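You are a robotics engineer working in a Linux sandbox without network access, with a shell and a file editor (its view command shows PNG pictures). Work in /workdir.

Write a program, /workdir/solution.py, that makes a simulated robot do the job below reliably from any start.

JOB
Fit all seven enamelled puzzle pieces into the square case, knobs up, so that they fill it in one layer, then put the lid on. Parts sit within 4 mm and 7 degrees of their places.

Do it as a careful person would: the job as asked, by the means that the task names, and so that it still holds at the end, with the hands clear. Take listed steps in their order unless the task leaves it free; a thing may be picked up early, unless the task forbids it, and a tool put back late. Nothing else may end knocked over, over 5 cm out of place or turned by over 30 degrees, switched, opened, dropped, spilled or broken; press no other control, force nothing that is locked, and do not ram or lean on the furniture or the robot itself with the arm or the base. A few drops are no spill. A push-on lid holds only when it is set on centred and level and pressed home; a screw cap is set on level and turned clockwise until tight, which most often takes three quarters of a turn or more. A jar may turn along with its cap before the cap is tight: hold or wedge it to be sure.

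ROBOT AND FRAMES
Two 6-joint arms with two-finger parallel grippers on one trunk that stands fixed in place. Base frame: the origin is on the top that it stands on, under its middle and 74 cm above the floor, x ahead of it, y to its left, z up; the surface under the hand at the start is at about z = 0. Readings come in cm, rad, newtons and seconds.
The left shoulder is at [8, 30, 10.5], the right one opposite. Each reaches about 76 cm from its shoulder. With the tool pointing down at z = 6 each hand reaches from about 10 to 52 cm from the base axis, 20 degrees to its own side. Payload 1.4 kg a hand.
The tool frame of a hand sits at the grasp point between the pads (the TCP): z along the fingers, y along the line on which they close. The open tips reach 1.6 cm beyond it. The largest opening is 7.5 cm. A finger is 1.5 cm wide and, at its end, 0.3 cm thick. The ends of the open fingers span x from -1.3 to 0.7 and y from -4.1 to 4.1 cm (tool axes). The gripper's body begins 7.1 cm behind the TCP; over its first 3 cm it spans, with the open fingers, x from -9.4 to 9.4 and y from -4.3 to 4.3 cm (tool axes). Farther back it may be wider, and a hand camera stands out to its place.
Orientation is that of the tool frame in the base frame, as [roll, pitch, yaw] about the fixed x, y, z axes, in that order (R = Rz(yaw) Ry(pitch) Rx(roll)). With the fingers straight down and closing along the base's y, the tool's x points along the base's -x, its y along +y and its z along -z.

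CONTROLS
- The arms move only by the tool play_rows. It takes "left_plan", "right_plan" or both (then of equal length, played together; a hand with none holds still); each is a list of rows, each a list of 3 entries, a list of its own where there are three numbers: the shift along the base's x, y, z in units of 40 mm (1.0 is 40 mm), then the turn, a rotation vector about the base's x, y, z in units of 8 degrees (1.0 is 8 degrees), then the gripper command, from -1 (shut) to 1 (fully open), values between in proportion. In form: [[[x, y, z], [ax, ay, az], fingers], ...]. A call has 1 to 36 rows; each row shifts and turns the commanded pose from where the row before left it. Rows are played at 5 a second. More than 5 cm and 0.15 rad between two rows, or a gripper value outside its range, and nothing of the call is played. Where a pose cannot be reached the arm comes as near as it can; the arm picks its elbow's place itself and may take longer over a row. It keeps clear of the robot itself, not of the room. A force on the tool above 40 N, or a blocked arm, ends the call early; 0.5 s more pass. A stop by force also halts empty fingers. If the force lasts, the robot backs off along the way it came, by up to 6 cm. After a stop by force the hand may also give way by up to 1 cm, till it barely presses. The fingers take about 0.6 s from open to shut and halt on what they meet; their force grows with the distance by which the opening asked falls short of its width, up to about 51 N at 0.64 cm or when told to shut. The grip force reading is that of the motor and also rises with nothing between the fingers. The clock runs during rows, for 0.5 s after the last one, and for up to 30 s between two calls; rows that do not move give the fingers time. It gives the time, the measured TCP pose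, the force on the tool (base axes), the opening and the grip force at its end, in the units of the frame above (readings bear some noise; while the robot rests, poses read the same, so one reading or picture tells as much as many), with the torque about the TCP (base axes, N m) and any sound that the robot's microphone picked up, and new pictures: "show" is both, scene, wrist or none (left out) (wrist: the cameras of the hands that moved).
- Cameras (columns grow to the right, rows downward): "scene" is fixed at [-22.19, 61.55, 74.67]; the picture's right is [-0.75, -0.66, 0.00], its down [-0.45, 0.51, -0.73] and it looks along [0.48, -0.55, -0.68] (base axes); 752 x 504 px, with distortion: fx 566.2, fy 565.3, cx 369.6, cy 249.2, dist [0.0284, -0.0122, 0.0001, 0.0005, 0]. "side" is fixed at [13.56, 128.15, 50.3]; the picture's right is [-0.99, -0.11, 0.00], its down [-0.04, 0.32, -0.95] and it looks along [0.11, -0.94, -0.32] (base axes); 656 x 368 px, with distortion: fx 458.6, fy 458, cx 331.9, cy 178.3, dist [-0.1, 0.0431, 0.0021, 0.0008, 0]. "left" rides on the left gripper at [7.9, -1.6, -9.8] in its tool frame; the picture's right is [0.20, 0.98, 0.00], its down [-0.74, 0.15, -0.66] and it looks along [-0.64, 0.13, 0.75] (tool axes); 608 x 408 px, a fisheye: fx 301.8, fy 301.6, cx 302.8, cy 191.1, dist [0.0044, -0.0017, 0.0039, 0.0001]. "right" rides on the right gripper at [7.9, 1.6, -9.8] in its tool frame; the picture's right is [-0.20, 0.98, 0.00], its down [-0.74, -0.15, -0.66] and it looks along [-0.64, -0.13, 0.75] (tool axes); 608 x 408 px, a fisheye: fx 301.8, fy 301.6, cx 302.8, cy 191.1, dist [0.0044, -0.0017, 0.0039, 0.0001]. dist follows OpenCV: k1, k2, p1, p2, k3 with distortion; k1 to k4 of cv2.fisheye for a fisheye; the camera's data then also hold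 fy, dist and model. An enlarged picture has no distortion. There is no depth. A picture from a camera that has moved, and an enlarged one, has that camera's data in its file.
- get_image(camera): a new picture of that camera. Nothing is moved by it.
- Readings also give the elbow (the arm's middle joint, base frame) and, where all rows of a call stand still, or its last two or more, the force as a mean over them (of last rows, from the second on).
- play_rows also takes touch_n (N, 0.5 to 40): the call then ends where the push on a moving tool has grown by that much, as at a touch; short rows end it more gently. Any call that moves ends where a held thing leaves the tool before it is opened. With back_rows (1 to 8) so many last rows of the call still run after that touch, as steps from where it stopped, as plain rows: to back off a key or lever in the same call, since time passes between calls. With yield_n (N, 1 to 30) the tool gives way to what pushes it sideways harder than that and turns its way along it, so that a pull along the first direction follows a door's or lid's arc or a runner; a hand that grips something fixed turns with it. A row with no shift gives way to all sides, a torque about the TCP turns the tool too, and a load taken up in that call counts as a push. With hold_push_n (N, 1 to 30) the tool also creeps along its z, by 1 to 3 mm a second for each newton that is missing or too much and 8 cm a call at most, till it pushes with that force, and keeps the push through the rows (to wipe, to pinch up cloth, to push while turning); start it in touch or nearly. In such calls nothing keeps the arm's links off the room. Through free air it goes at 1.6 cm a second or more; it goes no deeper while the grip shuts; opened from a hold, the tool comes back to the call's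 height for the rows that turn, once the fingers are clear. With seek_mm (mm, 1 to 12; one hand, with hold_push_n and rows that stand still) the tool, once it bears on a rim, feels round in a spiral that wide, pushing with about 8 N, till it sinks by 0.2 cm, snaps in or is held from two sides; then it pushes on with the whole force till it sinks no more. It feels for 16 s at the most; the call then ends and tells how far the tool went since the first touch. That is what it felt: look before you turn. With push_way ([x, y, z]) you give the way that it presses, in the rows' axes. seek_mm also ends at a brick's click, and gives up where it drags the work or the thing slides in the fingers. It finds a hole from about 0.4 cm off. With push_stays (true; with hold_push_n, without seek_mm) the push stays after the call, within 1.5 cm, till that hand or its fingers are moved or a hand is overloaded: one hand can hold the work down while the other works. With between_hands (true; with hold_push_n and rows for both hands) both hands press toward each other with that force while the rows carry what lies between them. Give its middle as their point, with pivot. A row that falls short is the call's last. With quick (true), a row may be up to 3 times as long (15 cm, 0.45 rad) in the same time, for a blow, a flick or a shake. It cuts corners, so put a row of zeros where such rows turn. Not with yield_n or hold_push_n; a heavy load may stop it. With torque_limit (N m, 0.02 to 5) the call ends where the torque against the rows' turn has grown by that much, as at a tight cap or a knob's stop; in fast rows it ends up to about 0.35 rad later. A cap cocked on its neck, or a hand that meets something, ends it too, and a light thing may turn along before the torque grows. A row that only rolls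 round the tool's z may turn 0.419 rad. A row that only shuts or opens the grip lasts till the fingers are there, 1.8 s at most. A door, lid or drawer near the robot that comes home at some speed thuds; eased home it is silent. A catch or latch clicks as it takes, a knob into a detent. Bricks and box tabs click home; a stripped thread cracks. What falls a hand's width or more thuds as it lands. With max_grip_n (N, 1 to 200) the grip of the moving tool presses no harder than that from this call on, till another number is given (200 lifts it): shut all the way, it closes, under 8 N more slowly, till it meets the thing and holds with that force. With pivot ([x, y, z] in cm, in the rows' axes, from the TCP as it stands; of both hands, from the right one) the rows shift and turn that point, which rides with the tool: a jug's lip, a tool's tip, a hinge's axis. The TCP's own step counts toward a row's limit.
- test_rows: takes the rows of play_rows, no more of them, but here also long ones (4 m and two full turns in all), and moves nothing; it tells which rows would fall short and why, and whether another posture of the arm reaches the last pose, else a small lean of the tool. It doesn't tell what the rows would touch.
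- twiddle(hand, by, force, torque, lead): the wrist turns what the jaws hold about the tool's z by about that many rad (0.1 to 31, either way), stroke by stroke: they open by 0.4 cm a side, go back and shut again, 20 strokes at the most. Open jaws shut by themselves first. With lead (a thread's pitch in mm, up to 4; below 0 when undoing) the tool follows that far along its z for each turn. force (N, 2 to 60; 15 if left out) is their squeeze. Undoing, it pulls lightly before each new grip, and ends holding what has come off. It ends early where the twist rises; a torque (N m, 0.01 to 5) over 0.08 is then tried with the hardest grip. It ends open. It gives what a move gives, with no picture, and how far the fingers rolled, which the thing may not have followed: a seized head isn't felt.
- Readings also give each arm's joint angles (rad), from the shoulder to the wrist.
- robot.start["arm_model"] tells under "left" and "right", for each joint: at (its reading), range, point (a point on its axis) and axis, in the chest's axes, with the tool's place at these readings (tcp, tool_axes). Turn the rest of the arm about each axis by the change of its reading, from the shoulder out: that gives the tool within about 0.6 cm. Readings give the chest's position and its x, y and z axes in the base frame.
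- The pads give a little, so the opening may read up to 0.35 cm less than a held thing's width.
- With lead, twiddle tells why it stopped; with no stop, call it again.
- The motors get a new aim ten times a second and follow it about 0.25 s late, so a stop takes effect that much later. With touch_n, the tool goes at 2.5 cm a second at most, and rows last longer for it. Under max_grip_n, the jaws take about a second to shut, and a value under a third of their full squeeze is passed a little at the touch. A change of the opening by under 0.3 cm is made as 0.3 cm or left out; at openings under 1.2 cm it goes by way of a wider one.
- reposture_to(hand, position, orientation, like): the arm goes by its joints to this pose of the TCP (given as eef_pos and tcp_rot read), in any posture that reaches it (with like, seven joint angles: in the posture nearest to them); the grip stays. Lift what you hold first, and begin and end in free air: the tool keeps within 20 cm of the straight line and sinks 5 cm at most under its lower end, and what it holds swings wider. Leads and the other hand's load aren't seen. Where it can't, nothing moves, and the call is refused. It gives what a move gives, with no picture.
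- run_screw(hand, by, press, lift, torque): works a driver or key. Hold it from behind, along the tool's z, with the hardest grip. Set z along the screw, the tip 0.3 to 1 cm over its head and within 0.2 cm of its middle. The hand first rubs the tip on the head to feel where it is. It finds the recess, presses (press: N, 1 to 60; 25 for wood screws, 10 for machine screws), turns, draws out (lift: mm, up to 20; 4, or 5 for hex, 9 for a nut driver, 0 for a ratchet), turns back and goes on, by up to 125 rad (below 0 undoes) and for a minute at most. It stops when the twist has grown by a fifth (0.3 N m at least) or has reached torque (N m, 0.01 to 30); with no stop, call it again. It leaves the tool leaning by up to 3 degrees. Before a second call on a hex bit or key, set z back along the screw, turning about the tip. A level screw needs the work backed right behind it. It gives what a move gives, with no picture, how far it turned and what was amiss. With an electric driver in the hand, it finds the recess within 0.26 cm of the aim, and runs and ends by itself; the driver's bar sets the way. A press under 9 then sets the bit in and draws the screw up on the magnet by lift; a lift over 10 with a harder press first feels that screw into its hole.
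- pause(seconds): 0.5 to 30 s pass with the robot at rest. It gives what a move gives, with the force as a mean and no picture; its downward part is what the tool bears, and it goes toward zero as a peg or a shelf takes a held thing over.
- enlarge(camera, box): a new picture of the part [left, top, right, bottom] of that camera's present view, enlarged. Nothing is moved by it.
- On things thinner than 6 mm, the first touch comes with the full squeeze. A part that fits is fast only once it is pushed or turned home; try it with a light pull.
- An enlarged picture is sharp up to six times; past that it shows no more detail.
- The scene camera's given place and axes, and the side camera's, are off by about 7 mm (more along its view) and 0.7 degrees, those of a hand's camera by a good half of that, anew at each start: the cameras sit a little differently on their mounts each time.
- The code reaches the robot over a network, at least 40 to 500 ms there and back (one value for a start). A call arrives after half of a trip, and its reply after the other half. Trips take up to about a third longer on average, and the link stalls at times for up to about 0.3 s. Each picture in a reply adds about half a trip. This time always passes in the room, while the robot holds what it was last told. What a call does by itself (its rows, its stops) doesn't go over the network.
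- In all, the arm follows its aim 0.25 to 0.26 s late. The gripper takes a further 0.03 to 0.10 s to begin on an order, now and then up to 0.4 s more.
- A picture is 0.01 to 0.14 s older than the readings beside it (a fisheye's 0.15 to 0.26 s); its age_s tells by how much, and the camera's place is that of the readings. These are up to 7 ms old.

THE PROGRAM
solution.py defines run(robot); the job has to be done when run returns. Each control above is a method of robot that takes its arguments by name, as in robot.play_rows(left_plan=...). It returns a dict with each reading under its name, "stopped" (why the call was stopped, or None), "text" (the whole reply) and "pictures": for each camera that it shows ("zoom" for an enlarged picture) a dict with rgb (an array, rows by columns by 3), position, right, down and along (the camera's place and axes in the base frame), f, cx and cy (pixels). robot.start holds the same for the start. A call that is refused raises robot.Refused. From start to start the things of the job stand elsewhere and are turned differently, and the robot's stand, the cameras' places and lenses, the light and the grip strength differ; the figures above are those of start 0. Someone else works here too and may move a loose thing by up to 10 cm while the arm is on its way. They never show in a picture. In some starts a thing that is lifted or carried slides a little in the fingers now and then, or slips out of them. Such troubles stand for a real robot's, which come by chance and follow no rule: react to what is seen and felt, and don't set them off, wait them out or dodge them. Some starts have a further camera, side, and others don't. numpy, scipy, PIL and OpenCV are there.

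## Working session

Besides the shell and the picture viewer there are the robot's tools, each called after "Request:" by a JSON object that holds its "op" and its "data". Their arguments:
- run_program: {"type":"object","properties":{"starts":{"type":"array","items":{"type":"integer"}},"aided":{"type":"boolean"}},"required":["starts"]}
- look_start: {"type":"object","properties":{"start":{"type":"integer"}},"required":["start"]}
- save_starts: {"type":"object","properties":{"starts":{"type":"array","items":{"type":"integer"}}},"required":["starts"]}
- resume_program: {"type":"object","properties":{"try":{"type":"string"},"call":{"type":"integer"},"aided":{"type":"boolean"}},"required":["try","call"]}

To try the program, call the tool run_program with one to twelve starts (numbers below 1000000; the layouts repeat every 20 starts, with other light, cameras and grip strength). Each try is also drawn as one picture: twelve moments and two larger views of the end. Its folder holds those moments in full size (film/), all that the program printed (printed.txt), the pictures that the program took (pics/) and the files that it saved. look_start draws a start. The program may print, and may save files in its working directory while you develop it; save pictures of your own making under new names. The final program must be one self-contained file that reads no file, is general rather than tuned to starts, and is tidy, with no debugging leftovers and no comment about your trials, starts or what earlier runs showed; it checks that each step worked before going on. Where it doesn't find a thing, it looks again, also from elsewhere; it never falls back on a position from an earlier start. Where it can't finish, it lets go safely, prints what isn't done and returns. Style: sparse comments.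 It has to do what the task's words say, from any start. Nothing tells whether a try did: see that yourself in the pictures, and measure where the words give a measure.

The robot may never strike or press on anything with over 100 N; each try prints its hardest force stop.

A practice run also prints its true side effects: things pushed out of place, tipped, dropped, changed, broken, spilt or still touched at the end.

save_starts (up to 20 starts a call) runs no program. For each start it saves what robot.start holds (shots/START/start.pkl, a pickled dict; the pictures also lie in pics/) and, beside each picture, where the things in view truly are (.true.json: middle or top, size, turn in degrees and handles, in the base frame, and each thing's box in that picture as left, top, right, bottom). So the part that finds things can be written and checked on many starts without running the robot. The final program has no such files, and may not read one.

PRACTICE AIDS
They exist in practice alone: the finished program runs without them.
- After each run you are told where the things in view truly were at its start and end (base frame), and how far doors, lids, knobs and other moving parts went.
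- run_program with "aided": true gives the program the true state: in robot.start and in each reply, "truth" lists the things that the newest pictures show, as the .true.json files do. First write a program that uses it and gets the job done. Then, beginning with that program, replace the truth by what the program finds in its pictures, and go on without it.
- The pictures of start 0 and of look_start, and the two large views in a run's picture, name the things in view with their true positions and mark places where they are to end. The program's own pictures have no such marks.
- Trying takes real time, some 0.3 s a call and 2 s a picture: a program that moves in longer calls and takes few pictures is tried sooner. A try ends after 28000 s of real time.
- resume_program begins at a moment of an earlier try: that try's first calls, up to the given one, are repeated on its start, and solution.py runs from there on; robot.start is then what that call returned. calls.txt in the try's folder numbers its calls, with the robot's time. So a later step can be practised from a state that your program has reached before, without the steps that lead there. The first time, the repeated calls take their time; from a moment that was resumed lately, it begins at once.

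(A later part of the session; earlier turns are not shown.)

```bash
cd /workdir/dev/src; cat d_arm.py e_world.py f_plan.py
```

```text
# -------------------------------------------------------- cameras and arms


class Setback(Exception):
    """A step did not work, so things have to be looked at and planned again."""


def camera_pose(data):
    axes = np.array([data["right"], data["down"], data["along"]]).T
    return pose(data["position"], Rotation.from_matrix(axes).as_rotvec())


class Eye:
    """A camera that is fixed in the room."""

    def __init__(self, robot, name):
        self.robot, self.name, self.solids = robot, name, []
        self.lens = robot.start["pictures"][name]
        self.camera = camera_pose(self.lens)

    def picture(self, data):
        DEBUG.picture(self, data)  #D
        return Picture(data, self)

    def look(self):
        return self.picture(self.robot.get_image(camera=self.name)["pictures"][self.name])

    def zoom(self, point, radius):
        """An enlarged picture round the point; the whole view if the point is not in it."""
        view = Picture(self.lens, self)
        uv = view.project(prism(circle(radius), -0.5, 0.5) + point)
        low, high = uv.min(0).clip(0).round(), np.minimum(uv.max(0), view.size).round()
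        if (high - low).min() < 12 or (high - low).max() > 380:
            return self.look()
        return self.picture(self.robot.enlarge(camera=self.name, box=np.r_[low, high].astype(int).tolist())["pictures"]["zoom"])


class Arm(Eye):
    """An arm with its camera. Joint angles are as read; hand and camera poses are corrected by the world's estimates."""

    def __init__(self, robot, side, world, states):
        super().__init__(robot, side)
        self.world, self.states = world, states
        self.q = joint_angles(robot.start, side)
        self.mount = inv(forward(side, self.q)) @ self.camera
        self.width, self.fingers = robot.start[side + "_width"], 1.0
        self.held = self.hold = None
        self.refresh()

    def refresh(self):
        steady, passing, mounting = self.world.errors[self.states].reshape(3, 6)
        self.offsets = steady + passing
        self.frames = chain(self.name, self.q + self.offsets)
        self.hand = self.frames[-1]
        self.camera = self.hand @ self.mount @ pose(mounting[:3], mounting[3:])
        self.solids = hand_solids(self.hand, self.width)
        if self.held:
            self.held.pose = self.hand @ self.hold

    def read(self, reply):
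        q = joint_angles(reply, self.name)
        self.world.arm_moved(self, np.abs(q - self.q))
        self.q, self.width = q, reply[self.name + "_width"]
        self.refresh()

    def play(self, steps, rest=2):
        """Plays shifts and turns of the commanded pose, then rests for some rows."""
        rows = [[(d[:3] / 4).tolist(), (np.degrees(d[3:]) / 8).tolist(), self.fingers]
                for d in list(steps) + [np.zeros(6)] * rest]
        for first in range(0, len(rows), 36):
            try:
                reply = self.robot.play_rows(**{self.name + "_plan": rows[first:first + 36]})
            except self.robot.Refused as refusal:
                raise Setback(f"a move was refused: {refusal}")
            self.read(reply)
            DEBUG.reply(self, reply)  #D
            if self.held and abs(self.width - 2 * self.held.model.knob_radius) > 0.5:
                lost, self.held = self.held, None
                self.world.doubt(lost)
                raise Setback(f"the {lost.model.name} is not in the fingers")
            if reply["stopped"] or "out of reach" in reply["text"]:
                raise Setback(f"the {self.name} arm was stopped: {reply['stopped'] or 'out of reach'}")

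    def follow(self, path, pace=3.0):
        """Moves through the joint angles of the path, by about pace cm a row at most."""
        fine = [q for a, b in zip([self.q] + path, path) for q in np.linspace(a, b, int(np.abs(b - a).sum() / 0.012) + 2)[1:]]
        last, steps = forward(self.name, self.q), []
        for i, q in enumerate(fine):
            T = forward(self.name, q)
            d = step(last, T)
            if norm(d[:3]) > pace or norm(d[3:]) > 0.12 or i == len(fine) - 1:
                steps.append(d)
                last = T
        self.play(steps)

    def open_to(self, width):
        self.fingers = width / 3.75 - 1
        self.play([], rest=4)

    def joints_for(self, H):
        """Joint angles for the hand pose, leaned outward as far as the wrist's limit demands."""
        axis = unit(np.cross(H[:3, 3] - SHOULDER[self.name], UP))
        q = inverse(self.name, stepped(H, np.outer(np.arange(0, 0.9, 0.01), np.r_[0, 0, 0, axis]))) - self.offsets
        possible = joint_room(q) > 0.01
        if not possible.any():
            raise Setback(f"the {self.name} arm cannot reach a pose")
        return q[possible.argmax()]

    def outline(self, q):
        """Corner points of the fingers and of what they hold."""
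        points = np.concatenate(finger_corners(self.width))
        if self.held:
            points = np.r_[points, apply(self.hold, self.held.model.corners)]
        return apply(forward(self.name, q + self.offsets), points)

    def raised(self, q, floor):
        H = forward(self.name, q + self.offsets)
        for height in np.arange(0.4, 14, 0.4):
            if self.outline(q)[:, 2].min() >= floor:
                break
            q = self.joints_for(lifted(H, height))
        return q

    def travel(self, goal):
        """Goes up, over whatever lies on the way, and down to the joint angles of the goal."""
        way = np.linspace(self.q, goal, int(np.abs(goal - self.q).max() / 0.15) + 2)
        floor = self.world.height_under([self.outline(q) for q in way], self.held) + 1.1
        way = np.linspace(self.raised(self.q, floor), self.raised(goal, floor), len(way))
        self.follow([self.raised(q, floor) for q in way] + [goal])

    def steer(self, H, tolerance, tries=4):
        """Corrects the hand's pose by its readings; the soft joints take up part of each correction."""
        for _ in range(tries):
            q = self.joints_for(H)
            lack = step(forward(self.name, self.q), forward(self.name, q))
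            DEBUG.note("steer", lack * [1, 1, 1, 57, 57, 57])  #D
            if norm(lack * [1, 1, 0.3, 2, 2, 5]) < tolerance:
                break
            self.follow([q if norm(lack[:3]) > 0.5 else self.q + 0.8 * (q - self.q)], pace=1.0)

    def lower(self, H, push=0.8):
        """Sinks toward the hand pose in short, corrected steps; returns the height that is left.

        Where something holds the hand up, the command goes push cm further, some 9 N a cm, and eases off again.
        """
        most, spent, lag = np.repeat([0.4, 0.025], 3), np.zeros(6), -0.4
        while lag < push and self.hand[2, 3] > H[2, 3] + 0.12:
            height = self.hand[2, 3]
            d = (spent + 0.6 * (lag < 0.15) * step(self.hand, H)).clip(-most, most) - spent
            spent += d
            d[2] = -0.3
            self.play([d], rest=1)
            sunk = height - self.hand[2, 3]
            lag = 0 if sunk > 0.22 else lag + 0.3 - sunk
            DEBUG.note("lower", step(self.hand, H) * [1, 1, 1, 57, 57, 57], lag, self.force)  #D
        left = self.hand[2, 3] - H[2, 3]
        if lag > 0.3:
            self.play([np.r_[lag * UP, 0, 0, 0]])
        return left


# ------------------------------------------------------------------- world


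class Thing:
    def __init__(self, model, states):
        self.model, self.states = model, states
        self.pose = None
        self.sure = False
        self.slot = self.place = None
        self.failed = []

    def solids(self):
        return [planes @ inv(self.pose) for planes in self.model.solids]

    def hull(self):
        return solid(apply(self.pose, self.model.corners))


class World:
    """A Kalman filter over the poses of the things and the errors of the arms' readings.

    Each arm has steady joint offsets, passing ones (play and sag) and an offset of its camera.
    """

    PASSING = np.radians([0.15, 0.2, 0.2, 0.25, 0.15, 0.15])

    def __init__(self):
        models = CASE, LID, LARGE, LARGE, MEDIUM, SLANTED, SMALL, SMALL, SQUARE
        self.things = [Thing(model, slice(36 + 6 * i, 42 + 6 * i)) for i, model in enumerate(models)]
        self.case, self.lid, *self.pieces = self.things
        self.errors = np.zeros(36)
        spread = np.r_[[0.035] * 6, self.PASSING, 0.3, 0.3, 0.45, [0.007] * 3]
        self.cov = np.diag(np.r_[spread, spread, np.ones(6 * len(models))] ** 2)

    def anchor(self, thing, T, shift=10.0, turn=0.5):
        """Starts the thing's estimate anew; the case always stands level on the table."""
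        spread = np.repeat([shift, turn], 3)
        if thing is self.case:
            T, spread[2:5] = flat(T[0, 3], T[1, 3], 0, yaw_of(T)), (0.03, 0.001, 0.001)
        thing.pose, thing.sure = T, True
        self.cov[thing.states], self.cov[:, thing.states] = 0, 0
        self.cov[thing.states, thing.states] = np.diag(spread ** 2)
        self.carry_along()

    def doubt(self, thing):
        thing.sure, thing.slot, thing.place = False, None, None

    def nudged(self, thing):
        self.cov[thing.states, thing.states] += np.diag([0.2, 0.2, 0, 0, 0, 0.02]) ** 2

    def seated(self):
        return [thing for thing in self.pieces if thing.place is not None]

    def loose(self):
        return [thing for thing in self.pieces if thing.place is None]

    def missing(self):
        return [thing for thing in self.things if not thing.sure]

    def carry_along(self):
        for thing in self.seated():
            thing.pose = self.case.pose @ thing.place

    def arm_moved(self, arm, change):
        passing = np.arange(6, 12) + arm.states.start
        keep = np.exp(-change / [0.01, 0.2, 0.2, 0.2, 0.2, 0.2] - change.sum())
        self.errors[passing] *= keep
        self.cov[passing] *= keep[:, None]
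        self.cov[:, passing] *= keep
        self.cov[passing, passing] += self.PASSING ** 2 * (1 - keep ** 2)

    def sensitivity(self, arm, thing, found):
        """How a fit from the arm's camera depends on the states, and its own noise."""
        def turning(axes, points):
            return np.c_[np.cross(axes, found.pose[:3, 3] - points), axes].T

        joints = turning(np.einsum("jab,jb->ja", arm.frames[:6, :3, :3], AXES[:6]), arm.frames[:6, :3, 3])
        axes = arm.camera[:3, :3].T
        H = np.zeros((6, len(self.cov)))
        H[:, arm.states] = -np.c_[joints, joints, np.c_[axes, 0 * axes].T, turning(axes, arm.camera[:3, 3])]
        H[:, thing.states] = np.eye(6)
        own = np.kron(np.eye(2), found.pose[:3, :3])
        return H, own @ inv(found.info + 0.1 * np.eye(6)) @ own.T + np.diag(np.repeat([0.015, 0.002], 3) ** 2)

    def expects(self, arm, thing, found):
        H, noise = self.sensitivity(arm, thing, found)
        miss = step(thing.pose, found.pose)
        DEBUG.note("expects", arm.name, thing.model.name, found.quality, miss * [1, 1, 1, 57, 57, 57], miss @ np.linalg.solve(H @ self.cov @ H.T + noise, miss))  #D
        return miss @ np.linalg.solve(H @ self.cov @ H.T + noise, miss) < 40

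    def absorb(self, arm, thing, found):
        H, noise = self.sensitivity(arm, thing, found)
        gain = self.cov @ H.T @ inv(H @ self.cov @ H.T + noise)
        rest = np.eye(len(self.cov)) - gain @ H
        self.cov = rest @ self.cov @ rest.T + gain @ noise @ gain.T
        change = gain @ step(thing.pose, found.pose)
        self.errors += change[:36]
        for other in self.things:
            if other.sure:
                other.pose = stepped(other.pose, change[other.states])
        self.carry_along()
        arm.refresh()

    def others(self, *skip):
        return [thing for thing in self.things if thing.sure and thing not in skip]

    def solids(self, *skip):
        return [planes for thing in self.others(*skip) for planes in thing.solids()]

    def lying_on(self, thing, *skip):
        """The loose things that lie on the thing, or in it."""
        def covers(other):
            edges = np.linspace(other.model.outline, np.roll(other.model.outline, 1, 0), 12).reshape(-1, 2)
            points = apply(inv(thing.pose) @ other.pose, at_height(edges, -other.model.thickness))
            over = outside(thing.model.footprint, points) < -0.3
            return over.any() and points[over, 2].mean() > -0.5

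        return [other for other in self.others(thing, self.case, *self.seated(), *skip) if covers(other)]

    def height_under(self, outlines, skip):
        """The highest top near any of the outlines; that of the lid while something is not found."""
        height = 6.0 if self.missing() else 1.5
        for thing in self.others(skip):
            for points in outlines:
                middle = points[:, :2].mean(0)
                if norm(thing.pose[:2, 3] - middle) < thing.model.radius + norm(points[:, :2] - middle, axis=1).max() + 2:
                    height = max(height, thing.pose[2, 3] + thing.model.top + 0.2 * np.sin(tilt_of(thing.pose)) * thing.model.radius)
        return height


# ---------------------------------------------------------------- planning

PIECE_TOP, LID_TOP = FLOOR + LARGE.thickness, LEDGE + LID.thickness
SLOTS = [(model, flat(x, y, PIECE_TOP, np.radians(yaw))) for model, x, y, yaw in (
    (LARGE, 4.218, 0, 90), (LARGE, 0, 4.218, 180), (MEDIUM, -5.091, -5.091, 135), (SLANTED, 1.8, -5.4, 0),
    (SMALL, -5.709, 3.6, -90), (SQUARE, -3.6, 0, 0), (SMALL, 0, -2.109, 0))]
# The first pieces go close to the walls, which leaves the play to the last ones.
SPREAD = 1.02

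# A grasp is a turn about the knob and a lean about the line on which the fingers close.
TURNS, LEANS = np.radians(list(itertools.product(range(0, 360, 10), (-14, -7, 0, 7, 14, 21, 28, 35)))).T
KNOB_FRAMES = pose(np.outer(1.0 + 0.3 * np.abs(LEANS), UP), np.outer(TURNS, UP))
LEANED = spin(LEANS, 1) @ DOWN @ pose([0.2, 0, -0.9])
GRASPS = KNOB_FRAMES @ LEANED
LEAN_COST = (LEANS / 0.5) ** 4 + 0.3 * (LEANS / 0.5) ** 2
REGRASP_COST = 2.0
OPENING = 1.8
POSTS = np.array([(6, 30), (6, -30), (0, 0)])
BODY = at_height(np.array(list(itertools.product((-9.4, -4.7, 0, 4.7, 9.4), (-4.3, 0, 4.3)))), -7.1)

Plan = namedtuple("Plan", "cost arm thing grasp")


def grasp_poses(T):
    """Hand poses for all grasps: first square to the knob, then with the fingers closing level."""
    frames = T @ KNOB_FRAMES
    skew = np.array([0 * TURNS, -np.arctan2(frames[:, 2, 1], frames[:, 2, 2])])
    return frames @ pose(np.abs(skew)[..., None] * UP) @ spin(skew, 0) @ LEANED, skew


def strain(arm, H, lift, margin=0.05):
    """How near its limits the arm is at the hand poses and lift cm above them; inf where it cannot go."""
    room = np.minimum(*(joint_room(inverse(arm.name, lifted(H, up)) - arm.offsets) for up in (0, lift)))
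    body = apply(H, BODY[[0, 2, 6, 8, 12, 14]])[..., None, :2]
    free = norm(body - POSTS, axis=-1).min((-1, -2)) > 6 + 20 * margin
    return np.where(free & (room > margin), ((0.3 - room).clip(0) / 0.25) ** 2, np.inf)


def clear(H, width, solids):
    """Whether the hand keeps off the solids and the boards."""
    fingers = [np.linspace(c[:4], c[4:8], 3).reshape(-1, 3) for c in finger_corners(width)]
    fingers += [np.linspace(c[4:8], c[8:], 7).reshape(-1, 3) for c in finger_corners(width)]
    points = apply(H, np.concatenate(fingers + [BODY]))
    return points[:, 2].min() > 1.2 and all(outside(planes, points).min() > 0.15 for planes in solids)


def variants(model, T):
    return T @ spin(np.arange(model.symmetry) * 2 * np.pi / model.symmetry)


def pick_costs(arm, thing):
    H, skew = grasp_poses(thing.pose)
    cost = strain(arm, H, 1.5) + LEAN_COST + 6 * skew ** 2
    for failed_arm, failed in thing.failed:
        if failed_arm is arm:
            cost += np.exp(4 * (np.cos(TURNS - TURNS[failed[1]]) - 1)) * np.where(LEANS == LEANS[failed[1]], 1.2, 0.7)
    return cost


def place_costs(arm, model, goals):
    return strain(arm, goals[:, None] @ GRASPS, 3.0 if model is LID else 2.4)


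def direct_cost(arms, thing, goal):
    goals = variants(thing.model, goal)
    return min((pick_costs(arm, thing).min(0) + place_costs(arm, thing.model, goals)).min() for arm in arms)


def choose_pattern(world, arms):
    """The slots in the case's frame, in the quarter turn of the pattern that is easiest on the arms."""
    def cost(slots):
        table = np.array([[min(direct_cost(arms, thing, world.case.pose @ T), 2 * REGRASP_COST) if thing.model is model else 99
                           for thing in world.pieces] for model, T in slots])
        return table[linear_sum_assignment(table)].sum()

    return min(([(model, spin(k * np.pi / 2) @ T) for model, T in SLOTS] for k in range(4)), key=cost)


def staging(world, arms, thing, goal):
    """Level poses for the thing on free parts of the table, and the cost of going on from each to the goal."""
    model, near = thing.model, (thing.pose[:3, 3] + goal[:3, 3] + [20, 0, 0]) / 3
    points = np.array(list(itertools.product(range(16, 47, 3), range(-30, 31, 3), [FLOOR + model.thickness])))
    room = np.min([norm(points[:, None, :2] - POSTS, axis=-1).min(1) - 9]
                  + [outside(column(apply(other.pose, other.model.corners)[:, :2]), points)
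                     for other in world.things if other is not thing and other.pose is not None], 0)
    badness = 0.02 * norm(points - near, axis=1) + 3 * (model.radius + 1.5 - room).clip(0)
    best = badness.argsort()[:36]
    yaws = np.arange(0, 2 * np.pi / model.symmetry - 0.01, np.pi / 6)
    spots = pose(points[best, None], np.outer(yaws, UP)).reshape(-1, 4, 4)
    onward = np.min([(place_costs(arm, model, spots) + place_costs(arm, model, variants(model, goal)).min(0) + LEAN_COST).min(1)
                     for arm in arms], 0)
    return spots, onward.clip(max=20) + badness[best].repeat(len(yaws))


def cheapest(world, arm, thing, goals, extra):
    """The best plan of this arm that takes the thing to one of the goals and touches nothing else."""
    total = (place_costs(arm, thing.model, goals) + np.reshape(extra, (-1, 1)))[:, None] + pick_costs(arm, thing)
    picks, solids = grasp_poses(thing.pose)[0], world.solids(thing)
    fixed = world.solids(*world.loose(), world.lid)
    width = 2 * thing.model.knob_radius + OPENING
    for i, *grasp in zip(*np.unravel_index(total.argsort(None)[:400], total.shape)):
        grasp = tuple(grasp)
        if np.isinf(total[i][grasp]):
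            break
        if clear(picks[grasp], width, solids) and clear(goals[i] @ GRASPS[grasp[1]], width - 0.6, fixed):
            return Plan(total[i][grasp], arm, thing, grasp)
    return Plan(np.inf, arm, thing, None)


def plan_pick(world, arms, things, goal):
    """Plans a grasp that brings one of the things to the goal or, where none serves both ends, to a better place."""
    plans = [cheapest(world, arm, thing, variants(thing.model, goal), 0) for arm in arms for thing in things]
    if min(plan.cost for plan in plans) > REGRASP_COST:
        for thing in things:
            spots, onward = staging(world, arms, thing, goal)
            plans += [cheapest(world, arm, thing, spots, REGRASP_COST + onward) for arm in arms]
    best = min(plans, key=lambda plan: plan.cost)
    if np.isinf(best.cost):
        raise Setback(f"no arm can take the {best.thing.model.name}")
    return best


def play_round(model, places, seated):
    """The least gap between the piece, at each of the places in the case, and the walls or the seated pieces."""
    corners = apply(places, at_height(model.outline, 0))
    gap = CASE_INNER - np.abs(corners[..., :2]).max((-1, -2))
    for other in seated:
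        theirs = apply(other.place, at_height(other.model.outline, 0))
        apart = [(points @ shape.footprint[:, :3].T + shape.footprint[:, 3]).min(-2).max(-1)
                 for shape, points in ((other.model, apply(inv(other.place), corners)), (model, apply(inv(places), theirs)))]
        gap = np.minimum(gap, np.maximum(*apart))
    return gap


def roomiest(model, place, seated, enough, span):
    """The place within span cm that has enough play, or the most, and lies nearest; and that play."""
    shifts = grid(span, 0.02).reshape(-1, 3)
    places = pose(shifts) @ place
    gap = play_round(model, places, seated)
    best = (gap.clip(max=enough) - 0.1 * norm(shifts, axis=1)).argmax()
    return places[best], gap[best]


def offset_from(model, slot, place):
    """Shift and turn of the place from the slot."""
    return np.abs(min((unpose(inv(T) @ place) for T in variants(model, slot)), key=lambda d: abs(d[5])))
```

```bash
cd /workdir/dev/src; cat g_task.py
```

```text
# ----------------------------------------------------------------- the job

# Joint angles of the left arm; those of the right are their mirror image.
PARKED = np.array([0, -0.4, 0.9, 1.4, 0, 0])
SURVEY = np.array([(0.3, -0.1, 1.7, 1.3, -0.9, -1.4), (0.1, -0.4, 1.5, 1.4, 0, -1.2), (-0.3, -0.1, 1.7, 1.1, 0.9, 1.9),
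                   (-0.7, -0.45, 1.6, 1.4, -0.1, -1.9), (-0.1, -0.2, 1.3, 1.4, 0, -1.5), (0, -0.3, 1.5, 1.4, 0, 0),
                   (0, 0.3, 1.3, 1.4, -0.5, -1.6), (-0.3, 0.4, 1.2, 1.4, 0.6, 1.7)])


class Watcher:
    """Finds the things and keeps their poses up to date."""

    def __init__(self, robot):
        self.world = World()
        self.case, self.lid = self.world.case, self.world.lid
        self.arms = [Arm(robot, side, self.world, slice(18 * i, 18 * i + 18)) for i, side in enumerate(SHOULDER)]
        self.fixed = [Eye(robot, name) for name in ("scene", "side") if name in robot.start["pictures"]]
        self.active = self.slots = None

    def use(self, arm):
        """Folds the other arm up, out of the way."""
        for other in self.arms:
            parked = PARKED * MIRROR[other.name]
            if other is not arm and np.abs(other.q - parked).max() > 0.1:
                other.travel(parked)
        self.active = arm

    def parts(self, thing):
        inside = self.world.seated() if thing is self.case else []
        return alone(thing.model) + [(piece.model, piece.place) for piece in inside], inside

    def track(self, picture, thing, partly=False):
        """Measures a thing anew where it is expected; False if it is not seen there."""
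        parts, inside = self.parts(thing)
        solids = self.world.solids(thing, *inside)
        found = fit(picture, parts, thing.pose, solids)
        if found.quality < 0.65 or not found.good:
            found = max(found, refit(picture, parts, thing.pose, solids), key=lambda f: (f.good, f.matched))
        DEBUG.note("track", thing.model.name, found.good, found.quality, found.matched)  #D
        expected = self.world.expects(picture.eye, thing, found)
        if not (found.good or partly and expected and found.quality > 0.45):
            return False
        if not expected:
            self.world.anchor(thing, found.pose)
        self.world.absorb(picture.eye, thing, found)
        return True

    def register(self, eye, model, found):
        """Books a fit as a thing that is missing, unless it shows one that is known."""
        def shown(thing):
            if thing.place is None and not self.parts(thing)[1]:
                found.turn_to(model, thing.pose)
            if eye in self.arms and thing.place is None:
                return self.world.expects(eye, thing, found)
            return norm(step(thing.pose, found.pose)[:2]) < 3

        kin = [thing for thing in self.world.things if thing.model is model]
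        known = [thing for thing in kin if thing.sure and shown(thing)]
        missing = [thing for thing in kin if not thing.sure]
        DEBUG.note("found", eye.name, model.name, found.quality, found.pose[:3, 3], bool(known), len(missing))  #D
        if missing and not known:
            if missing[0].pose is not None and not self.parts(missing[0])[1]:
                found.turn_to(model, missing[0].pose)
            self.world.anchor(missing[0], found.pose, *((10.0, 0.5) if eye in self.arms else (2.0, 0.1)))
            if eye in self.arms:
                self.world.absorb(eye, missing[0], found)

    def examine_frame(self, eye, T):
        close = eye.zoom(T[:3, 3] + 2 * UP, 13)
        found = refit(close, alone(LID), lifted(T, 3.2))
        if found.good:
            return self.register(eye, LID, found)
        parts, inside = self.parts(self.case)
        found = max((refit(close, parts, turned) for turned in (variants(CASE, T) if inside else [T])),
                    key=lambda f: (f.good, f.matched))
        if found.good:
            self.register(eye, CASE, found)

    def search(self, eye):
        """Looks for missing things in all that the eye sees from where it is."""
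        picture = eye.look()
        for thing in self.world.others(*self.world.seated()) if eye in self.arms else []:
            if thing is not eye.held and picture.shows(apply(thing.pose, thing.model.corners)).mean() > 0.7:
                self.track(picture, thing)
        for lead in Overview(picture).frames([thing.hull() for thing in self.world.others()]):
            if not (self.case.sure and self.lid.sure):
                self.examine_frame(eye, eye.camera @ lead)
        known = [thing.hull() for thing in self.world.others(self.case)] + (self.case.solids() if self.case.sure else [])
        for lead in Overview(picture).blobs(known):
            spot = (eye.camera @ lead)[:3, 3]
            taken = any(outside(thing.hull(), spot) < 0.3 for thing in self.world.others(self.case))
            if not taken and not all(piece.sure for piece in self.world.pieces):
                result = identify(eye.zoom(spot, 8), spot, (LARGE, MEDIUM, SMALL, SQUARE, SLANTED))
                if result:
                    self.register(eye, *result)

    def survey(self):
        """Looks over the table from more and more places until every thing is found."""
        for i, posture in enumerate(SURVEY):
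            for arm in sorted(self.arms, key=lambda arm: (bool(arm.held), arm is not self.active)):
                if not self.world.missing() and (self.slots or i > 1):
                    return
                self.use(arm)
                arm.travel(posture * MIRROR[arm.name])
                self.search(arm)
            if i in (2, 5) and self.world.missing():
                self.use(None)
                for eye in self.fixed:
                    self.search(eye)
        if self.world.missing():
            raise Setback("not found: " + ", ".join(thing.model.name for thing in self.world.missing()))

    def look_from_above(self, thing):
        """Yields pictures of the thing from one side after another."""
        H = flat(*thing.pose[:2, 3], 10, 0) @ GRASPS
        costs = {arm: strain(arm, H, 0) + LEAN_COST + 0.5 * (arm is not self.active) for arm in self.arms}
        for _ in range(4):
            arm = min(self.arms, key=lambda arm: costs[arm].min())
            best = costs[arm].argmin()
            costs[arm] += 2 * np.exp(2 * (np.cos(TURNS - TURNS[best]) - 1))
            self.use(arm)
            arm.fingers = 1.0
            arm.travel(arm.joints_for(H[best]))
            yield arm.zoom(thing.pose[:3, 3], thing.model.radius)

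    def measure_seated(self, picture, piece):
        """Measures a piece in the case, where it counts as loose unless it lies in its slot; False if it is not seen."""
        solids, slot = self.world.solids(piece), self.slots[piece.slot][1]
        found = fit(picture, alone(piece.model), piece.pose, solids)
        if not found.good:
            return False
        place = inv(self.case.pose) @ found.pose
        level = self.case.pose @ flat(*place[:2, 3], PIECE_TOP, yaw_of(place))
        level = fit(picture, alone(piece.model), level, solids, spread=(1, 1, 0.002, 0.0005, 0.0005, 0.1)).pose
        piece.pose, piece.place = level, inv(self.case.pose) @ level
        off = offset_from(piece.model, slot, piece.place)
        DEBUG.note("seated", piece.model.name, found.quality, (piece.place - slot)[:2, 3], off[5] * 57, "dz", place[2, 3] - PIECE_TOP, "tilt", tilt_of(place) * 57)  #D
        if norm(off[:2]) > 0.38 or off[5] > 0.1 or abs(place[2, 3] - PIECE_TOP) > 0.65 or tilt_of(place) > 0.12:
            self.world.doubt(piece)
            self.world.anchor(piece, found.pose)
        return True

    def inspect(self, pieces):
        """Makes sure that the pieces lie in their slots."""
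        for picture in self.look_from_above(self.case):
            self.case.sure = self.track(picture, self.case)
            if not self.case.sure:
                raise Setback("the case is not seen where it stood")
            pieces = [piece for piece in pieces if not self.measure_seated(picture, piece)]
            if not pieces:
                return
        for piece in pieces:
            self.world.doubt(piece)
        raise Setback("a piece is not seen in its slot")

    def measure_hold(self, arm):
        """Measures how the held thing sits in the fingers; False if the picture does not show it."""
        thing = arm.held
        picture = arm.zoom(thing.pose[:3, 3], thing.model.radius + 0.5)
        found = fit(picture, alone(thing.model), thing.pose)
        if found.quality < 0.6 or not found.good:
            found = max(found, refit(picture, alone(thing.model), thing.pose), key=lambda f: (f.good, f.matched))
        DEBUG.note("hold", found.good, found.quality, found.matched, step(thing.pose, found.pose) * [1, 1, 1, 57, 57, 57])  #D
        if found.good:
            arm.hold = inv(arm.hand) @ found.pose
            arm.refresh()
        return found.good

    def measure_case(self, arm, partly=False):
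        picture = arm.look()
        if not self.track(picture, self.case, partly):
            self.case.sure = False
            raise Setback("the case is not seen where it stood")
        return picture


class Job(Watcher):
    def __init__(self, robot):
        super().__init__(robot)
        self.deliveries = 0
        self.inspected = self.closed = False

    def pick(self, plan):
        arm, thing = plan.arm, plan.thing
        model, planned = thing.model, thing.pose

        def above(height):
            return pose(height * thing.pose[:3, 2]) @ grasp_poses(thing.pose)[0][plan.grasp]

        self.use(arm)
        arm.fingers = (2 * model.knob_radius + OPENING) / 3.75 - 1
        arm.travel(arm.joints_for(above(5.5)))
        for height in (model.top + 0.5, None):
            if not self.track(arm.zoom(thing.pose[:3, 3], model.radius + 1), thing):
                thing.failed.append((arm, plan.grasp))
                self.world.doubt(thing)
                self.search(arm)
                raise Setback(f"the {model.name} is not seen where it lay")
            if norm(step(planned, thing.pose) * [1, 1, 1, 10, 10, 6]) > 1.5:
                return
            if height:
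                arm.steer(above(height), 0.2, 2)
        thing.failed.append((arm, plan.grasp))
        arm.steer(above(model.top + 0.3), 0.15, 2)
        for height in (1.2, 0.5, 0):
            arm.steer(above(height), 0, 1)
        arm.steer(above(0), 0.1, 2)
        arm.open_to(0)
        DEBUG.note("gripped", arm.width, step(arm.hand, above(0)))  #D
        arm.held, arm.hold, self.deliveries = thing, inv(GRASPS[plan.grasp[1]]), 0
        self.back_off(arm, 2.2)
        self.measure_hold(arm)

    def hand_for(self, arm, place):
        """The hand pose that puts the held thing at a place in the case's frame."""
        return self.case.pose @ place @ inv(arm.hold)

    def align(self, arm, place):
        """Steers by sight until the held piece hangs over the place."""
        corners = at_height(arm.held.model.outline, 0)
        for _ in range(3):
            arm.steer(self.hand_for(arm, place), 0.12, 3)
            self.measure_hold(arm)
            self.measure_case(arm, partly=True)
            off = apply(inv(self.case.pose) @ arm.held.pose, corners) - apply(place, corners)
            DEBUG.note("align", off.mean(0), norm(off * [1, 1, 0.3], axis=1).max())  #D
            if norm(off * [1, 1, 0.3], axis=1).max() < 0.3:
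                break

    def release(self, arm):
        thing, arm.held = arm.held, None
        self.world.anchor(thing, thing.pose)
        arm.open_to(2 * thing.model.knob_radius + 1.2)
        return thing

    def back_off(self, arm, height=3.0):
        arm.follow([arm.joints_for(lifted(arm.hand, up)) for up in np.linspace(0, height, 4)[1:]], pace=1.0)

    def insert(self, arm, slot, goal):
        piece, seated = arm.held, self.world.seated()
        arm.travel(arm.joints_for(self.hand_for(arm, flat(0, 0, PIECE_TOP + 4.6, yaw_of(goal)))))
        self.measure_case(arm)
        final = roomiest(piece.model, pose(goal[:3, 3] * [SPREAD - 1, SPREAD - 1, 0]) @ goal, seated, 0.03, 0.12)[0]
        entry, play = roomiest(piece.model, final, seated, 0.25, 0.4)
        DEBUG.note("insert", piece.model.name, (final - goal)[:2, 3], (entry - goal)[:2, 3], play)  #D
        depth = RIM - FLOOR
        arm.travel(arm.joints_for(self.hand_for(arm, lifted(entry, depth + 1.1))))
        for _ in range(3):
            self.align(arm, lifted(entry, depth + 1.1))
            arm.lower(self.hand_for(arm, lifted(entry, depth + 0.4)))
            arm.steer(self.hand_for(arm, lifted(entry, depth + 0.35)), 0.1, 3)
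            left = arm.lower(self.hand_for(arm, lifted(entry, 0.9)))
            self.world.nudged(self.case)
            if left < 0.3:
                arm.steer(self.hand_for(arm, lifted(final, 0.8)), 0.15, 1)
                arm.lower(self.hand_for(arm, lifted(final, -0.6)), 0.5)
                self.measure_hold(arm)
                DEBUG.note("down", apply(inv(self.case.pose @ final) @ piece.pose, at_height(piece.model.outline, 0)))  #D
                if (self.case.pose @ final)[2, 3] > apply(piece.pose, piece.model.corners)[:, 2].max() - 0.9:
                    break
            DEBUG.note("BLOCKED", left)  #D
            self.back_off(arm, self.hand_for(arm, lifted(entry, depth + 1.3))[2, 3] - arm.hand[2, 3])
        else:
            raise Setback(f"the {piece.model.name} does not go into its slot")
        self.release(arm)
        piece.slot, piece.place = slot, inv(self.case.pose) @ piece.pose
        self.back_off(arm)
        picture = self.measure_case(arm)
        unseen = [other for other in seated + [piece] if not self.measure_seated(picture, other)]
        if piece in unseen:
            self.inspect([piece])

    def set_down(self, arm, goal):
        """Stands the held thing on a free spot, board or table, from which it can be taken to the goal."""
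        spots, onward = staging(self.world, self.arms, arm.held, goal)
        H = spots @ inv(arm.hold)
        H = H[(strain(arm, H, 1, 0).clip(max=30) + onward).argmin()]
        DEBUG.note("set down", arm.held.model.name, H[:3, 3])  #D
        arm.travel(arm.joints_for(lifted(H, 1.0)))
        arm.lower(lifted(H, -1.5), 0.5)
        thing = self.release(arm)
        self.back_off(arm)
        if not self.track(arm.zoom(thing.pose[:3, 3], thing.model.radius + 1), thing):
            self.world.doubt(thing)

    def put_lid_on(self, arm, goal):
        """The held lid hides the case, so the case is measured from either side of it first."""
        hover = lifted(goal, 3.2)
        aside = unit(self.hand_for(arm, hover)[:3, 1] * [1, 1, 0])
        aside *= np.sign(aside @ (arm.hand - self.case.pose)[:3, 3])
        for distance in (14, 9, -9):
            arm.travel(arm.joints_for(pose(distance * aside) @ self.hand_for(arm, hover)))
            self.measure_hold(arm)
            self.measure_case(arm, partly=distance < 14)
        arm.travel(arm.joints_for(self.hand_for(arm, hover)))
        for shift in np.r_[np.zeros((2, 2)), circle(0.3, 6)]:
            aim = pose([*shift, 0]) @ goal
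            for _ in range(3):
                self.measure_hold(arm)
                if norm(step(arm.hand, self.hand_for(arm, lifted(aim, 1.5))) * [1, 1, 0.3, 2, 2, 8]) < 0.2:
                    break
                arm.steer(self.hand_for(arm, lifted(aim, 1.5)), 0.1)
            DEBUG.truth(arm, goal)  #D
            arm.lower(self.hand_for(arm, lifted(aim, -0.8)), 1.2)
            self.measure_hold(arm)
            DEBUG.truth(arm, goal)  #D
            if self.lid_is_home(goal):
                break
            DEBUG.note("BLOCKED lid")  #D
            self.back_off(arm, 1.2)
        else:
            raise Setback("the lid does not go down over the case's lip")
        self.release(arm)
        self.back_off(arm)
        self.closed = self.track(arm.look(), self.lid) and self.lid_is_home(goal)
        DEBUG.truth(arm, goal)  #D

    def lid_is_home(self, goal):
        off = apply(inv(self.case.pose @ goal) @ self.lid.pose, at_height(LID.outline, 0))
        DEBUG.note("lid", off[:, 2], off.mean(0))  #D
        return off[:, 2].max() < 0.45 and norm(off.mean(0)[:2]) < 1

    def destination(self, thing):
        """The slot of a piece, and its place or the lid's in the case's frame."""
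        if thing is self.lid:
            return None, pose(LID_TOP * UP)
        taken = [piece.slot for piece in self.world.pieces]
        return next((i, place) for i, (model, place) in enumerate(self.slots) if model is thing.model and i not in taken)

    def fetch(self):
        """Picks the next thing, or else what lies in its way."""
        loose = self.world.loose()
        first = min(loose, key=lambda piece: self.destination(piece)[0], default=self.lid)
        things = self.world.lying_on(self.case)[:1] or [thing for thing in loose + [self.lid] if thing.model is first.model]
        things = [thing for thing in things if not self.world.lying_on(thing)] or self.world.lying_on(things[0])[:1]
        plan = plan_pick(self.world, self.arms, things, self.case.pose @ self.destination(things[0])[1])
        DEBUG.note("plan", plan.thing.model.name, plan.arm.name, plan.cost, plan.grasp[0], np.degrees([TURNS[plan.grasp[1]], LEANS[plan.grasp[1]]]), plan.thing.pose[:3, 3])  #D
        self.pick(plan)

    def deliver(self, arm):
        """Takes the held thing to the case or, where this grasp or the case does not allow that, sets it down."""
        self.use(arm)
        thing = arm.held
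        slot, place = self.destination(thing)
        places = variants(thing.model, place)
        costs = strain(arm, self.hand_for(arm, places), 2.4, -0.01)
        ready = not self.world.lying_on(self.case, thing) and (thing is not self.lid or self.inspected)
        self.deliveries += 1
        if not ready or np.isinf(costs.min()) or self.deliveries > 2:
            self.set_down(arm, self.case.pose @ place)
        elif thing is self.lid:
            self.put_lid_on(arm, places[costs.argmin()])
        else:
            self.inspected = False
            self.insert(arm, slot, places[costs.argmin()])

    def advance(self):
        """Does the next thing that is still to be done."""
        if self.world.missing():
            self.survey()
        self.slots = self.slots or choose_pattern(self.world, self.arms)
        holding = [arm for arm in self.arms if arm.held]
        if holding:
            self.deliver(holding[0])
        elif self.world.loose() or self.inspected:
            self.fetch()
        else:
            self.inspect(self.world.pieces)
            self.inspected = not self.world.loose()

    def work(self):
        for _ in range(70):
            try:
                self.advance()
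            except Setback as setback:
                print(f"Trying again: {setback}.")
                DEBUG.setback(setback)  #D
            if self.closed:
                break
        self.use(None)


def run(robot):
    DEBUG.begin(robot)  #D
    job = Job(robot)
    DEBUG.job = job  #D
    try:  #D
        job.work()  #D
    finally:  #D
        DEBUG.end()  #D
    job.work()  #F
```

```bash
cd /workdir/dev; cat lib.py; echo ------; cat bench.py; echo ------; cat mkbench.py; echo -----; cat t_hold.py; echo -----; cat sumry.py; cat ed.py; ls /workdir /workdir/tries 2>/dev/null | head -80; nproc; free -g
```

```text
import glob,pickle,time,sys
_src=''.join(open(f).read() for f in sorted(glob.glob('/workdir/dev/src/*.py')))
_src+=open('/workdir/dev/debug.py').read()
open('/tmp/all.py','w').write(_src)
exec(compile(_src,'/tmp/all.py','exec'))
np.set_printoptions(precision=2,suppress=True,linewidth=170)
NAME={'large triangle':LARGE,'medium triangle':MEDIUM,'small triangle':SMALL,'square block':SQUARE,'slanted block':SLANTED,'enamelled lid':LID,'square case':CASE}
def campose(p):
    T=np.eye(4); T[:3,:3]=Rotation.from_matrix(np.array([p['right'],p['down'],p['along']]).T).as_matrix(); T[:3,3]=p['position']; return T
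def tcp(r,side): return pose(r[side+'_eef_pos'],Rotation.from_euler('xyz',r[side+'_tcp_rot']).as_rotvec())
def truth_pose(t):
    m=NAME[t['name']]; T=flat(*t['centre'],np.radians(t['yaw']))
    if m is CASE: return T@pose([0,0,-1.4])
    if m is LID: return T@pose([0,0,.35])
    c=(m.outline.min(0)+m.outline.max(0))/2
    return T@pose([-c[0],-c[1],-.1])
def draw(pic,items,scale=1):
    im=cv2.resize(pic.data['rgb'],None,fx=scale,fy=scale,interpolation=cv2.INTER_CUBIC).copy()
    for m,T,col in items:
        O=at_height(m.outline,LEDGE if m is CASE else 0); O=np.concatenate([np.linspace(a,b,8) for a,b in zip(O,np.roll(O,-1,0))])
        cv2.polylines(im,[np.round(((pic.project(apply(T,O))+.5)*scale-.5)*16).astype(np.int32)],True,col,1,cv2.LINE_AA,4)
    return im
def montage(ims,cols,f='/tmp/m.png',size=None):
    size=size or ims[0].shape[1::-1]; ims=[cv2.resize(i,size,interpolation=cv2.INTER_AREA) for i in ims]
    while len(ims)%cols: ims.append(ims[0]*0)
    cv2.imwrite(f,np.vstack([np.hstack(ims[i:i+cols]) for i in range(0,len(ims),cols)])[...,::-1])
class FakeEye:
    def __init__(s,camera,solids=(),name='left'): s.camera,s.solids,s.name=camera,list(solids),name
MODEL={m.name:m for m in NAME.values()}
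def loadlog(run): return pickle.load(open(glob.glob(f'/workdir/runs/{run}*/log.pkl')[0],'rb'))
def logpic(l):
    d=dict(l['data']); d['rgb']=cv2.imdecode(d['rgb'],1); return Picture(d,FakeEye(l['camera'],l['solids'],l['eye']))
def show(run,idx,cols=3,size=(500,336)):
    L=loadlog(run); ims=[]
    for i in idx:
        l=L[i]; p=logpic(l); im=draw(p,[(MODEL[n],T,(0,255,0) if sure else (255,0,255)) for n,T,sure,pl in l['things'] if T is not None])
        if l['hand'] is not None:
            for c in finger_corners(l['width']):
                for uv in p.project(apply(l['hand'],c[:8])): cv2.circle(im,tuple(uv.round().astype(int).clip(-999,2000)),2,(0,255,255),-1)
        k=min(size[0]/im.shape[1],size[1]/im.shape[0]); im=cv2.resize(im,None,fx=k,fy=k,interpolation=cv2.INTER_AREA)
        o=np.zeros((size[1],size[0],3),np.uint8); o[:im.shape[0],:im.shape[1]]=im[:size[1],:size[0]]; cv2.putText(o,str(i),(4,16),0,.6,(255,255,0),2); ims.append(o)
    montage(ims,cols)
------
from lib import *
import collections
def cases(f='/tmp/b1.pkl'):
    for c in pickle.load(open(f,'rb')):
        c['m']=MODEL[c['model']]; c['solids']=[s@inv(T) for n,T in c['others'] for s in MODEL[n].solids]; yield c
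def evaluate(C,fitter=None):
    R=collections.defaultdict(list); last=None
    for c in C:
        if c['kind']=='seated' and c['run']=='021_start201' and c['i']>126: continue
        p=logpic(c['l']); f=fit(p,alone(c['m']),c['T'],c['solids'])
        if c['kind']=='hold':
            h=inv(p.pose)@f.pose; key=c['run'],c['seq']
            d=unpose(inv(last[1])@h) if last and last[0]==key and f.good else np.full(6,np.nan)
            if f.good: last=key,h
        else: d=unpose(inv(c['T'])@f.pose) if f.good else np.full(6,np.nan)
        R[c['kind'],c['model']].append([f.good,f.quality,d[2],norm(d[:3]),norm(d[3:5])*57])
    for k in sorted(R):
        a=np.array(R[k],float); print('%-7s %-16s n%3d good %.2f q %.2f dz %5.2f'%(*k,len(a),a[:,0].mean(),np.median(a[:,1]),np.nanmedian(a[:,2])),'shift',np.nanpercentile(a[:,3],[50,90]),'tilt',np.nanpercentile(a[:,4],[50,90]))
if __name__=='__main__': evaluate(cases())
def view(c,f,h=None,size=400):
    p=logpic(c['l']); m=c['m']; T=f.pose; sp=2*(m.radius+.3)/size
    g=grid(m.radius+.3,sp); im=sample(p.data['rgb'],p.project(apply(T,g.reshape(-1,3))).reshape(len(g),-1,2)).copy()
    h=h or (0.04 if .8*p.pixel_size(T[:3,3])<=.04 else .08 if .8*p.pixel_size(T[:3,3])<=.08 else .16)
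    pts,tan,sh,w,vis=m.contours(p,T,h,c['solids']); vis=p.shows(apply(T,pts),c['solids']+[m.solids[1]@inv(T)],.03+h)
    for q,s,ww,v in zip(pts,sh,w,vis):
        cv2.circle(im,tuple(((q[:2]-g[0,0,:2])/sp).round().astype(int)),2,((0,255,0) if norm(s)<h else (0,255,255)) if ww>.3 else (255,0,255) if v else (90,90,90),-1)
    cv2.putText(im,'%s %d q%.2f %s h%.2f'%(c['run'][-3:],c['i'],f.quality,f.good,h),(4,16),0,.55,(255,255,0),2); return cv2.resize(im,(size,size))
------
from lib import *
import re
out=[]
for run in sys.argv[2:]:
  for d in sorted(glob.glob(f'/workdir/runs/{run}*')):
    L=pickle.load(open(d+'/log.pkl','rb')); name=d.split('/')[-1]; seq=0; seen=set()
    for line in open(d+'/notes.txt'):
        w=line.split()
        if len(w)<4 or not w[1].startswith('p'): continue
        i=int(w[1][1:]); l=L[i]; th=[(MODEL[n],T,s,pl) for n,T,s,pl in l['things']]
        def others(k): return [(th[j][0].name,th[j][1]) for j in range(9) if j!=k and th[j][2]]
        if w[2]=='gripped': seq+=1
        if w[2]=='hold':
            k=min((j for j in range(9) if th[j][1] is not None and j),key=lambda j:norm((th[j][1]-l['hand'])[:3,3]))
            out.append(dict(kind='hold',run=name,i=i,seq=seq,model=th[k][0].name,T=th[k][1],others=[],l=l))
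        if w[2]=='track' and w[3]!='case' and 'dist' not in l['data'] or w[2]=='track' and w[3]!='case' and l['data'].get('model')!='fisheye':
            p=logpic(l); ks=[j for j in range(1,9) if th[j][1] is not None and th[j][0].name.startswith(w[3])]
            k=min(ks,key=lambda j:norm(p.project(th[j][1][:3,3])-p.size/2))
            out.append(dict(kind='loose',run=name,i=i,seq=seq,model=th[k][0].name,T=th[k][1],others=others(k),l=l))
        if w[2]=='seated' and i not in seen and i+1<len(L):
            seen.add(i); p=logpic(l); parts=alone(CASE)+[(m,pl) for m,T,s,pl in th if pl is not None]
            C=fit(p,parts,th[0][1]).pose
            th=[(m,C if m is CASE else C@pl if pl is not None else T,s,pl) for m,T,s,pl in th]
            for k in range(2,9):
                if th[k][3] is not None: out.append(dict(kind='seated',run=name,i=i,seq=seq,model=th[k][0].name,T=th[k][1],others=others(k),l=l))
pickle.dump(out,open(sys.argv[1],'wb')); import collections; print(collections.Counter((c['kind'],c['model']) for c in out))
-----
from bench import *
HS=(0.5,0.1,0.5,0.015,0.1,0.1); last=None
for c in cases():
    if c['kind']!='hold': continue
    p=logpic(c['l']); H=c['l']['hand']; key=c['run'],c['seq']; mount=inv(H)@p.pose
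    first=not(last and last[0]==key); T=c['T'] if first else p.pose@last[1]
    f=locate(p,alone(c['m']),Guess(T,HS,H)); d=step(inv(H)@T@pose(UP),inv(H)@f.pose@pose(UP))*[1,1,1,57,57,57]
    if f.good: last=key,inv(p.pose)@f.pose
    if first or norm(d*[1,1,1,.07,.07,.07])>.2 or not f.good: print('F' if first else '    ',c['run'][-3:],c['i'],c['model'][:5],'%.2f'%f.quality,f.good,d, (inv(H)@f.pose@pose(UP))[:3,3])
-----
import sys,glob,re
for pat in sys.argv[1:]:
  for d in sorted(glob.glob(f'/workdir/runs/{pat}*')):
    try: L=open(d+'/notes.txt').read().split('\n')
    except OSError: print(d,'no notes'); continue
    c=lambda k: sum(k in l for l in L)
    print('==',d.split('/')[-1],'t',L[-2][:12],'plans',c(' plan '),'inserts',c(' insert '),'setdown',c(' set down '),'blocked',c('BLOCKED'))
    for l in L:
        if any(k in l for k in ('SETBACK','BLOCKED','TEXT','set down')): print('    ',l[:170])
def sub(f,a,b,n=1):
    s=open('/workdir/dev/src/'+f).read(); assert s.count(a)>=1,(f,a); open('/workdir/dev/src/'+f,'w').write(s.replace(a,b,n))
def between(f,a,b,new):
    s=open('/workdir/dev/src/'+f).read(); i=s.index(a); j=s.index(b,i) if b else len(s); open('/workdir/dev/src/'+f,'w').write(s[:i]+new+s[j:])
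/workdir:
dev
pics
runs
shots
solution.py
start0
2
               total        used        free      shared  buff/cache   available
Mem:               3           0           3           0           0           3
Swap:              0           0           0
```

```bash
cd /workdir; ls runs | tail -30; ls runs/021_start202; python dev/sumry.py 021; du -sh runs; df -h /workdir | tail -1
```

```text
006_start14
006_start23
007_start102
007_start104
007_start105
007_start107
007_start108
007_start111
008_start43
009_start102
009_start104
009_start105
009_start107
009_start108
009_start111
010_start3
011_start3
012_start3
013_start3
014_start3
015_start3
016_start3
017_start3
018_start3
019_start3
020_start3
021_start200
021_start201
021_start202
021_start205
calls.txt
film
film.png
log.pkl
notes.txt
pics
printed.txt
solution.py
== 021_start200 t  648.0 p115  plans 10 inserts 8 setdown 0 blocked 2
      605.4 p109 BLOCKED lid
      619.1 p111 BLOCKED lid
== 021_start201 t 1295.3 p285  plans 12 inserts 10 setdown 0 blocked 4
      136.2 p42 SETBACK the large triangle is not seen where it lay
      624.1 p130 BLOCKED 1.79
      652.1 p134 BLOCKED 1.83
      674.1 p136 BLOCKED 0.31
      675.5 p136 SETBACK the small triangle does not go into its slot
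      712.4 p143 BLOCKED 0.53
      732.1 p145 TEXT stopped in row 2 (left hand): the held thing left the tool; the commanded pose is now the measured one []
      732.1 p145 SETBACK the small triangle is not in the fingers
      869.0 p180 SETBACK not found: small triangle
     1010.4 p214 SETBACK not found: small triangle
     1151.5 p248 SETBACK not found: small triangle
     1295.3 p285 SETBACK not found: small triangle
== 021_start202 t  736.9 p122  plans 10 inserts 9 setdown 1 blocked 10
      240.8 p48 BLOCKED 1.18
      251.8 p50 BLOCKED 1.09
      267.8 p52 BLOCKED 1.10
      269.3 p52 SETBACK the slanted piece does not go into its slot
      285.4 p55 BLOCKED 1.10
      301.3 p57 BLOCKED 1.13
      315.1 p59 BLOCKED 1.11
      316.6 p59 SETBACK the slanted piece does not go into its slot
      316.6 p59 set down slanted piece [15.85 6.03 4.70]
      440.9 p76 BLOCKED 1.50
      463.3 p78 BLOCKED 1.53
      549.9 p90 BLOCKED 0.67
      566.6 p92 BLOCKED 0.88
== 021_start205 t  374.0 p65 E plans 5 inserts 3 setdown 0 blocked 0
      169.7 p33 TEXT stopped in row 9 (left hand): the held thing left the tool; the commanded pose is now the measured one []
      169.7 p33 SETBACK the large triangle is not in the fingers
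      274.2 p49 TEXT stopped in row 4 (left hand): the held thing left the tool; the commanded pose is now the measured one []
      274.2 p49 SETBACK the medium triangle is not in the fingers
      374.0 p65 SETBACK no arm can take the slanted piece
      374.0 p65 SETBACK no arm can take the slanted piece
      374.0 p65 SETBACK no arm can take the slanted piece
      374.0 p65 SETBACK no arm can take the slanted piece
      374.0 p65 SETBACK no arm can take the slanted piece
2.0G	runs
/dev/vda        252G  3.8G   78G   5% /
```

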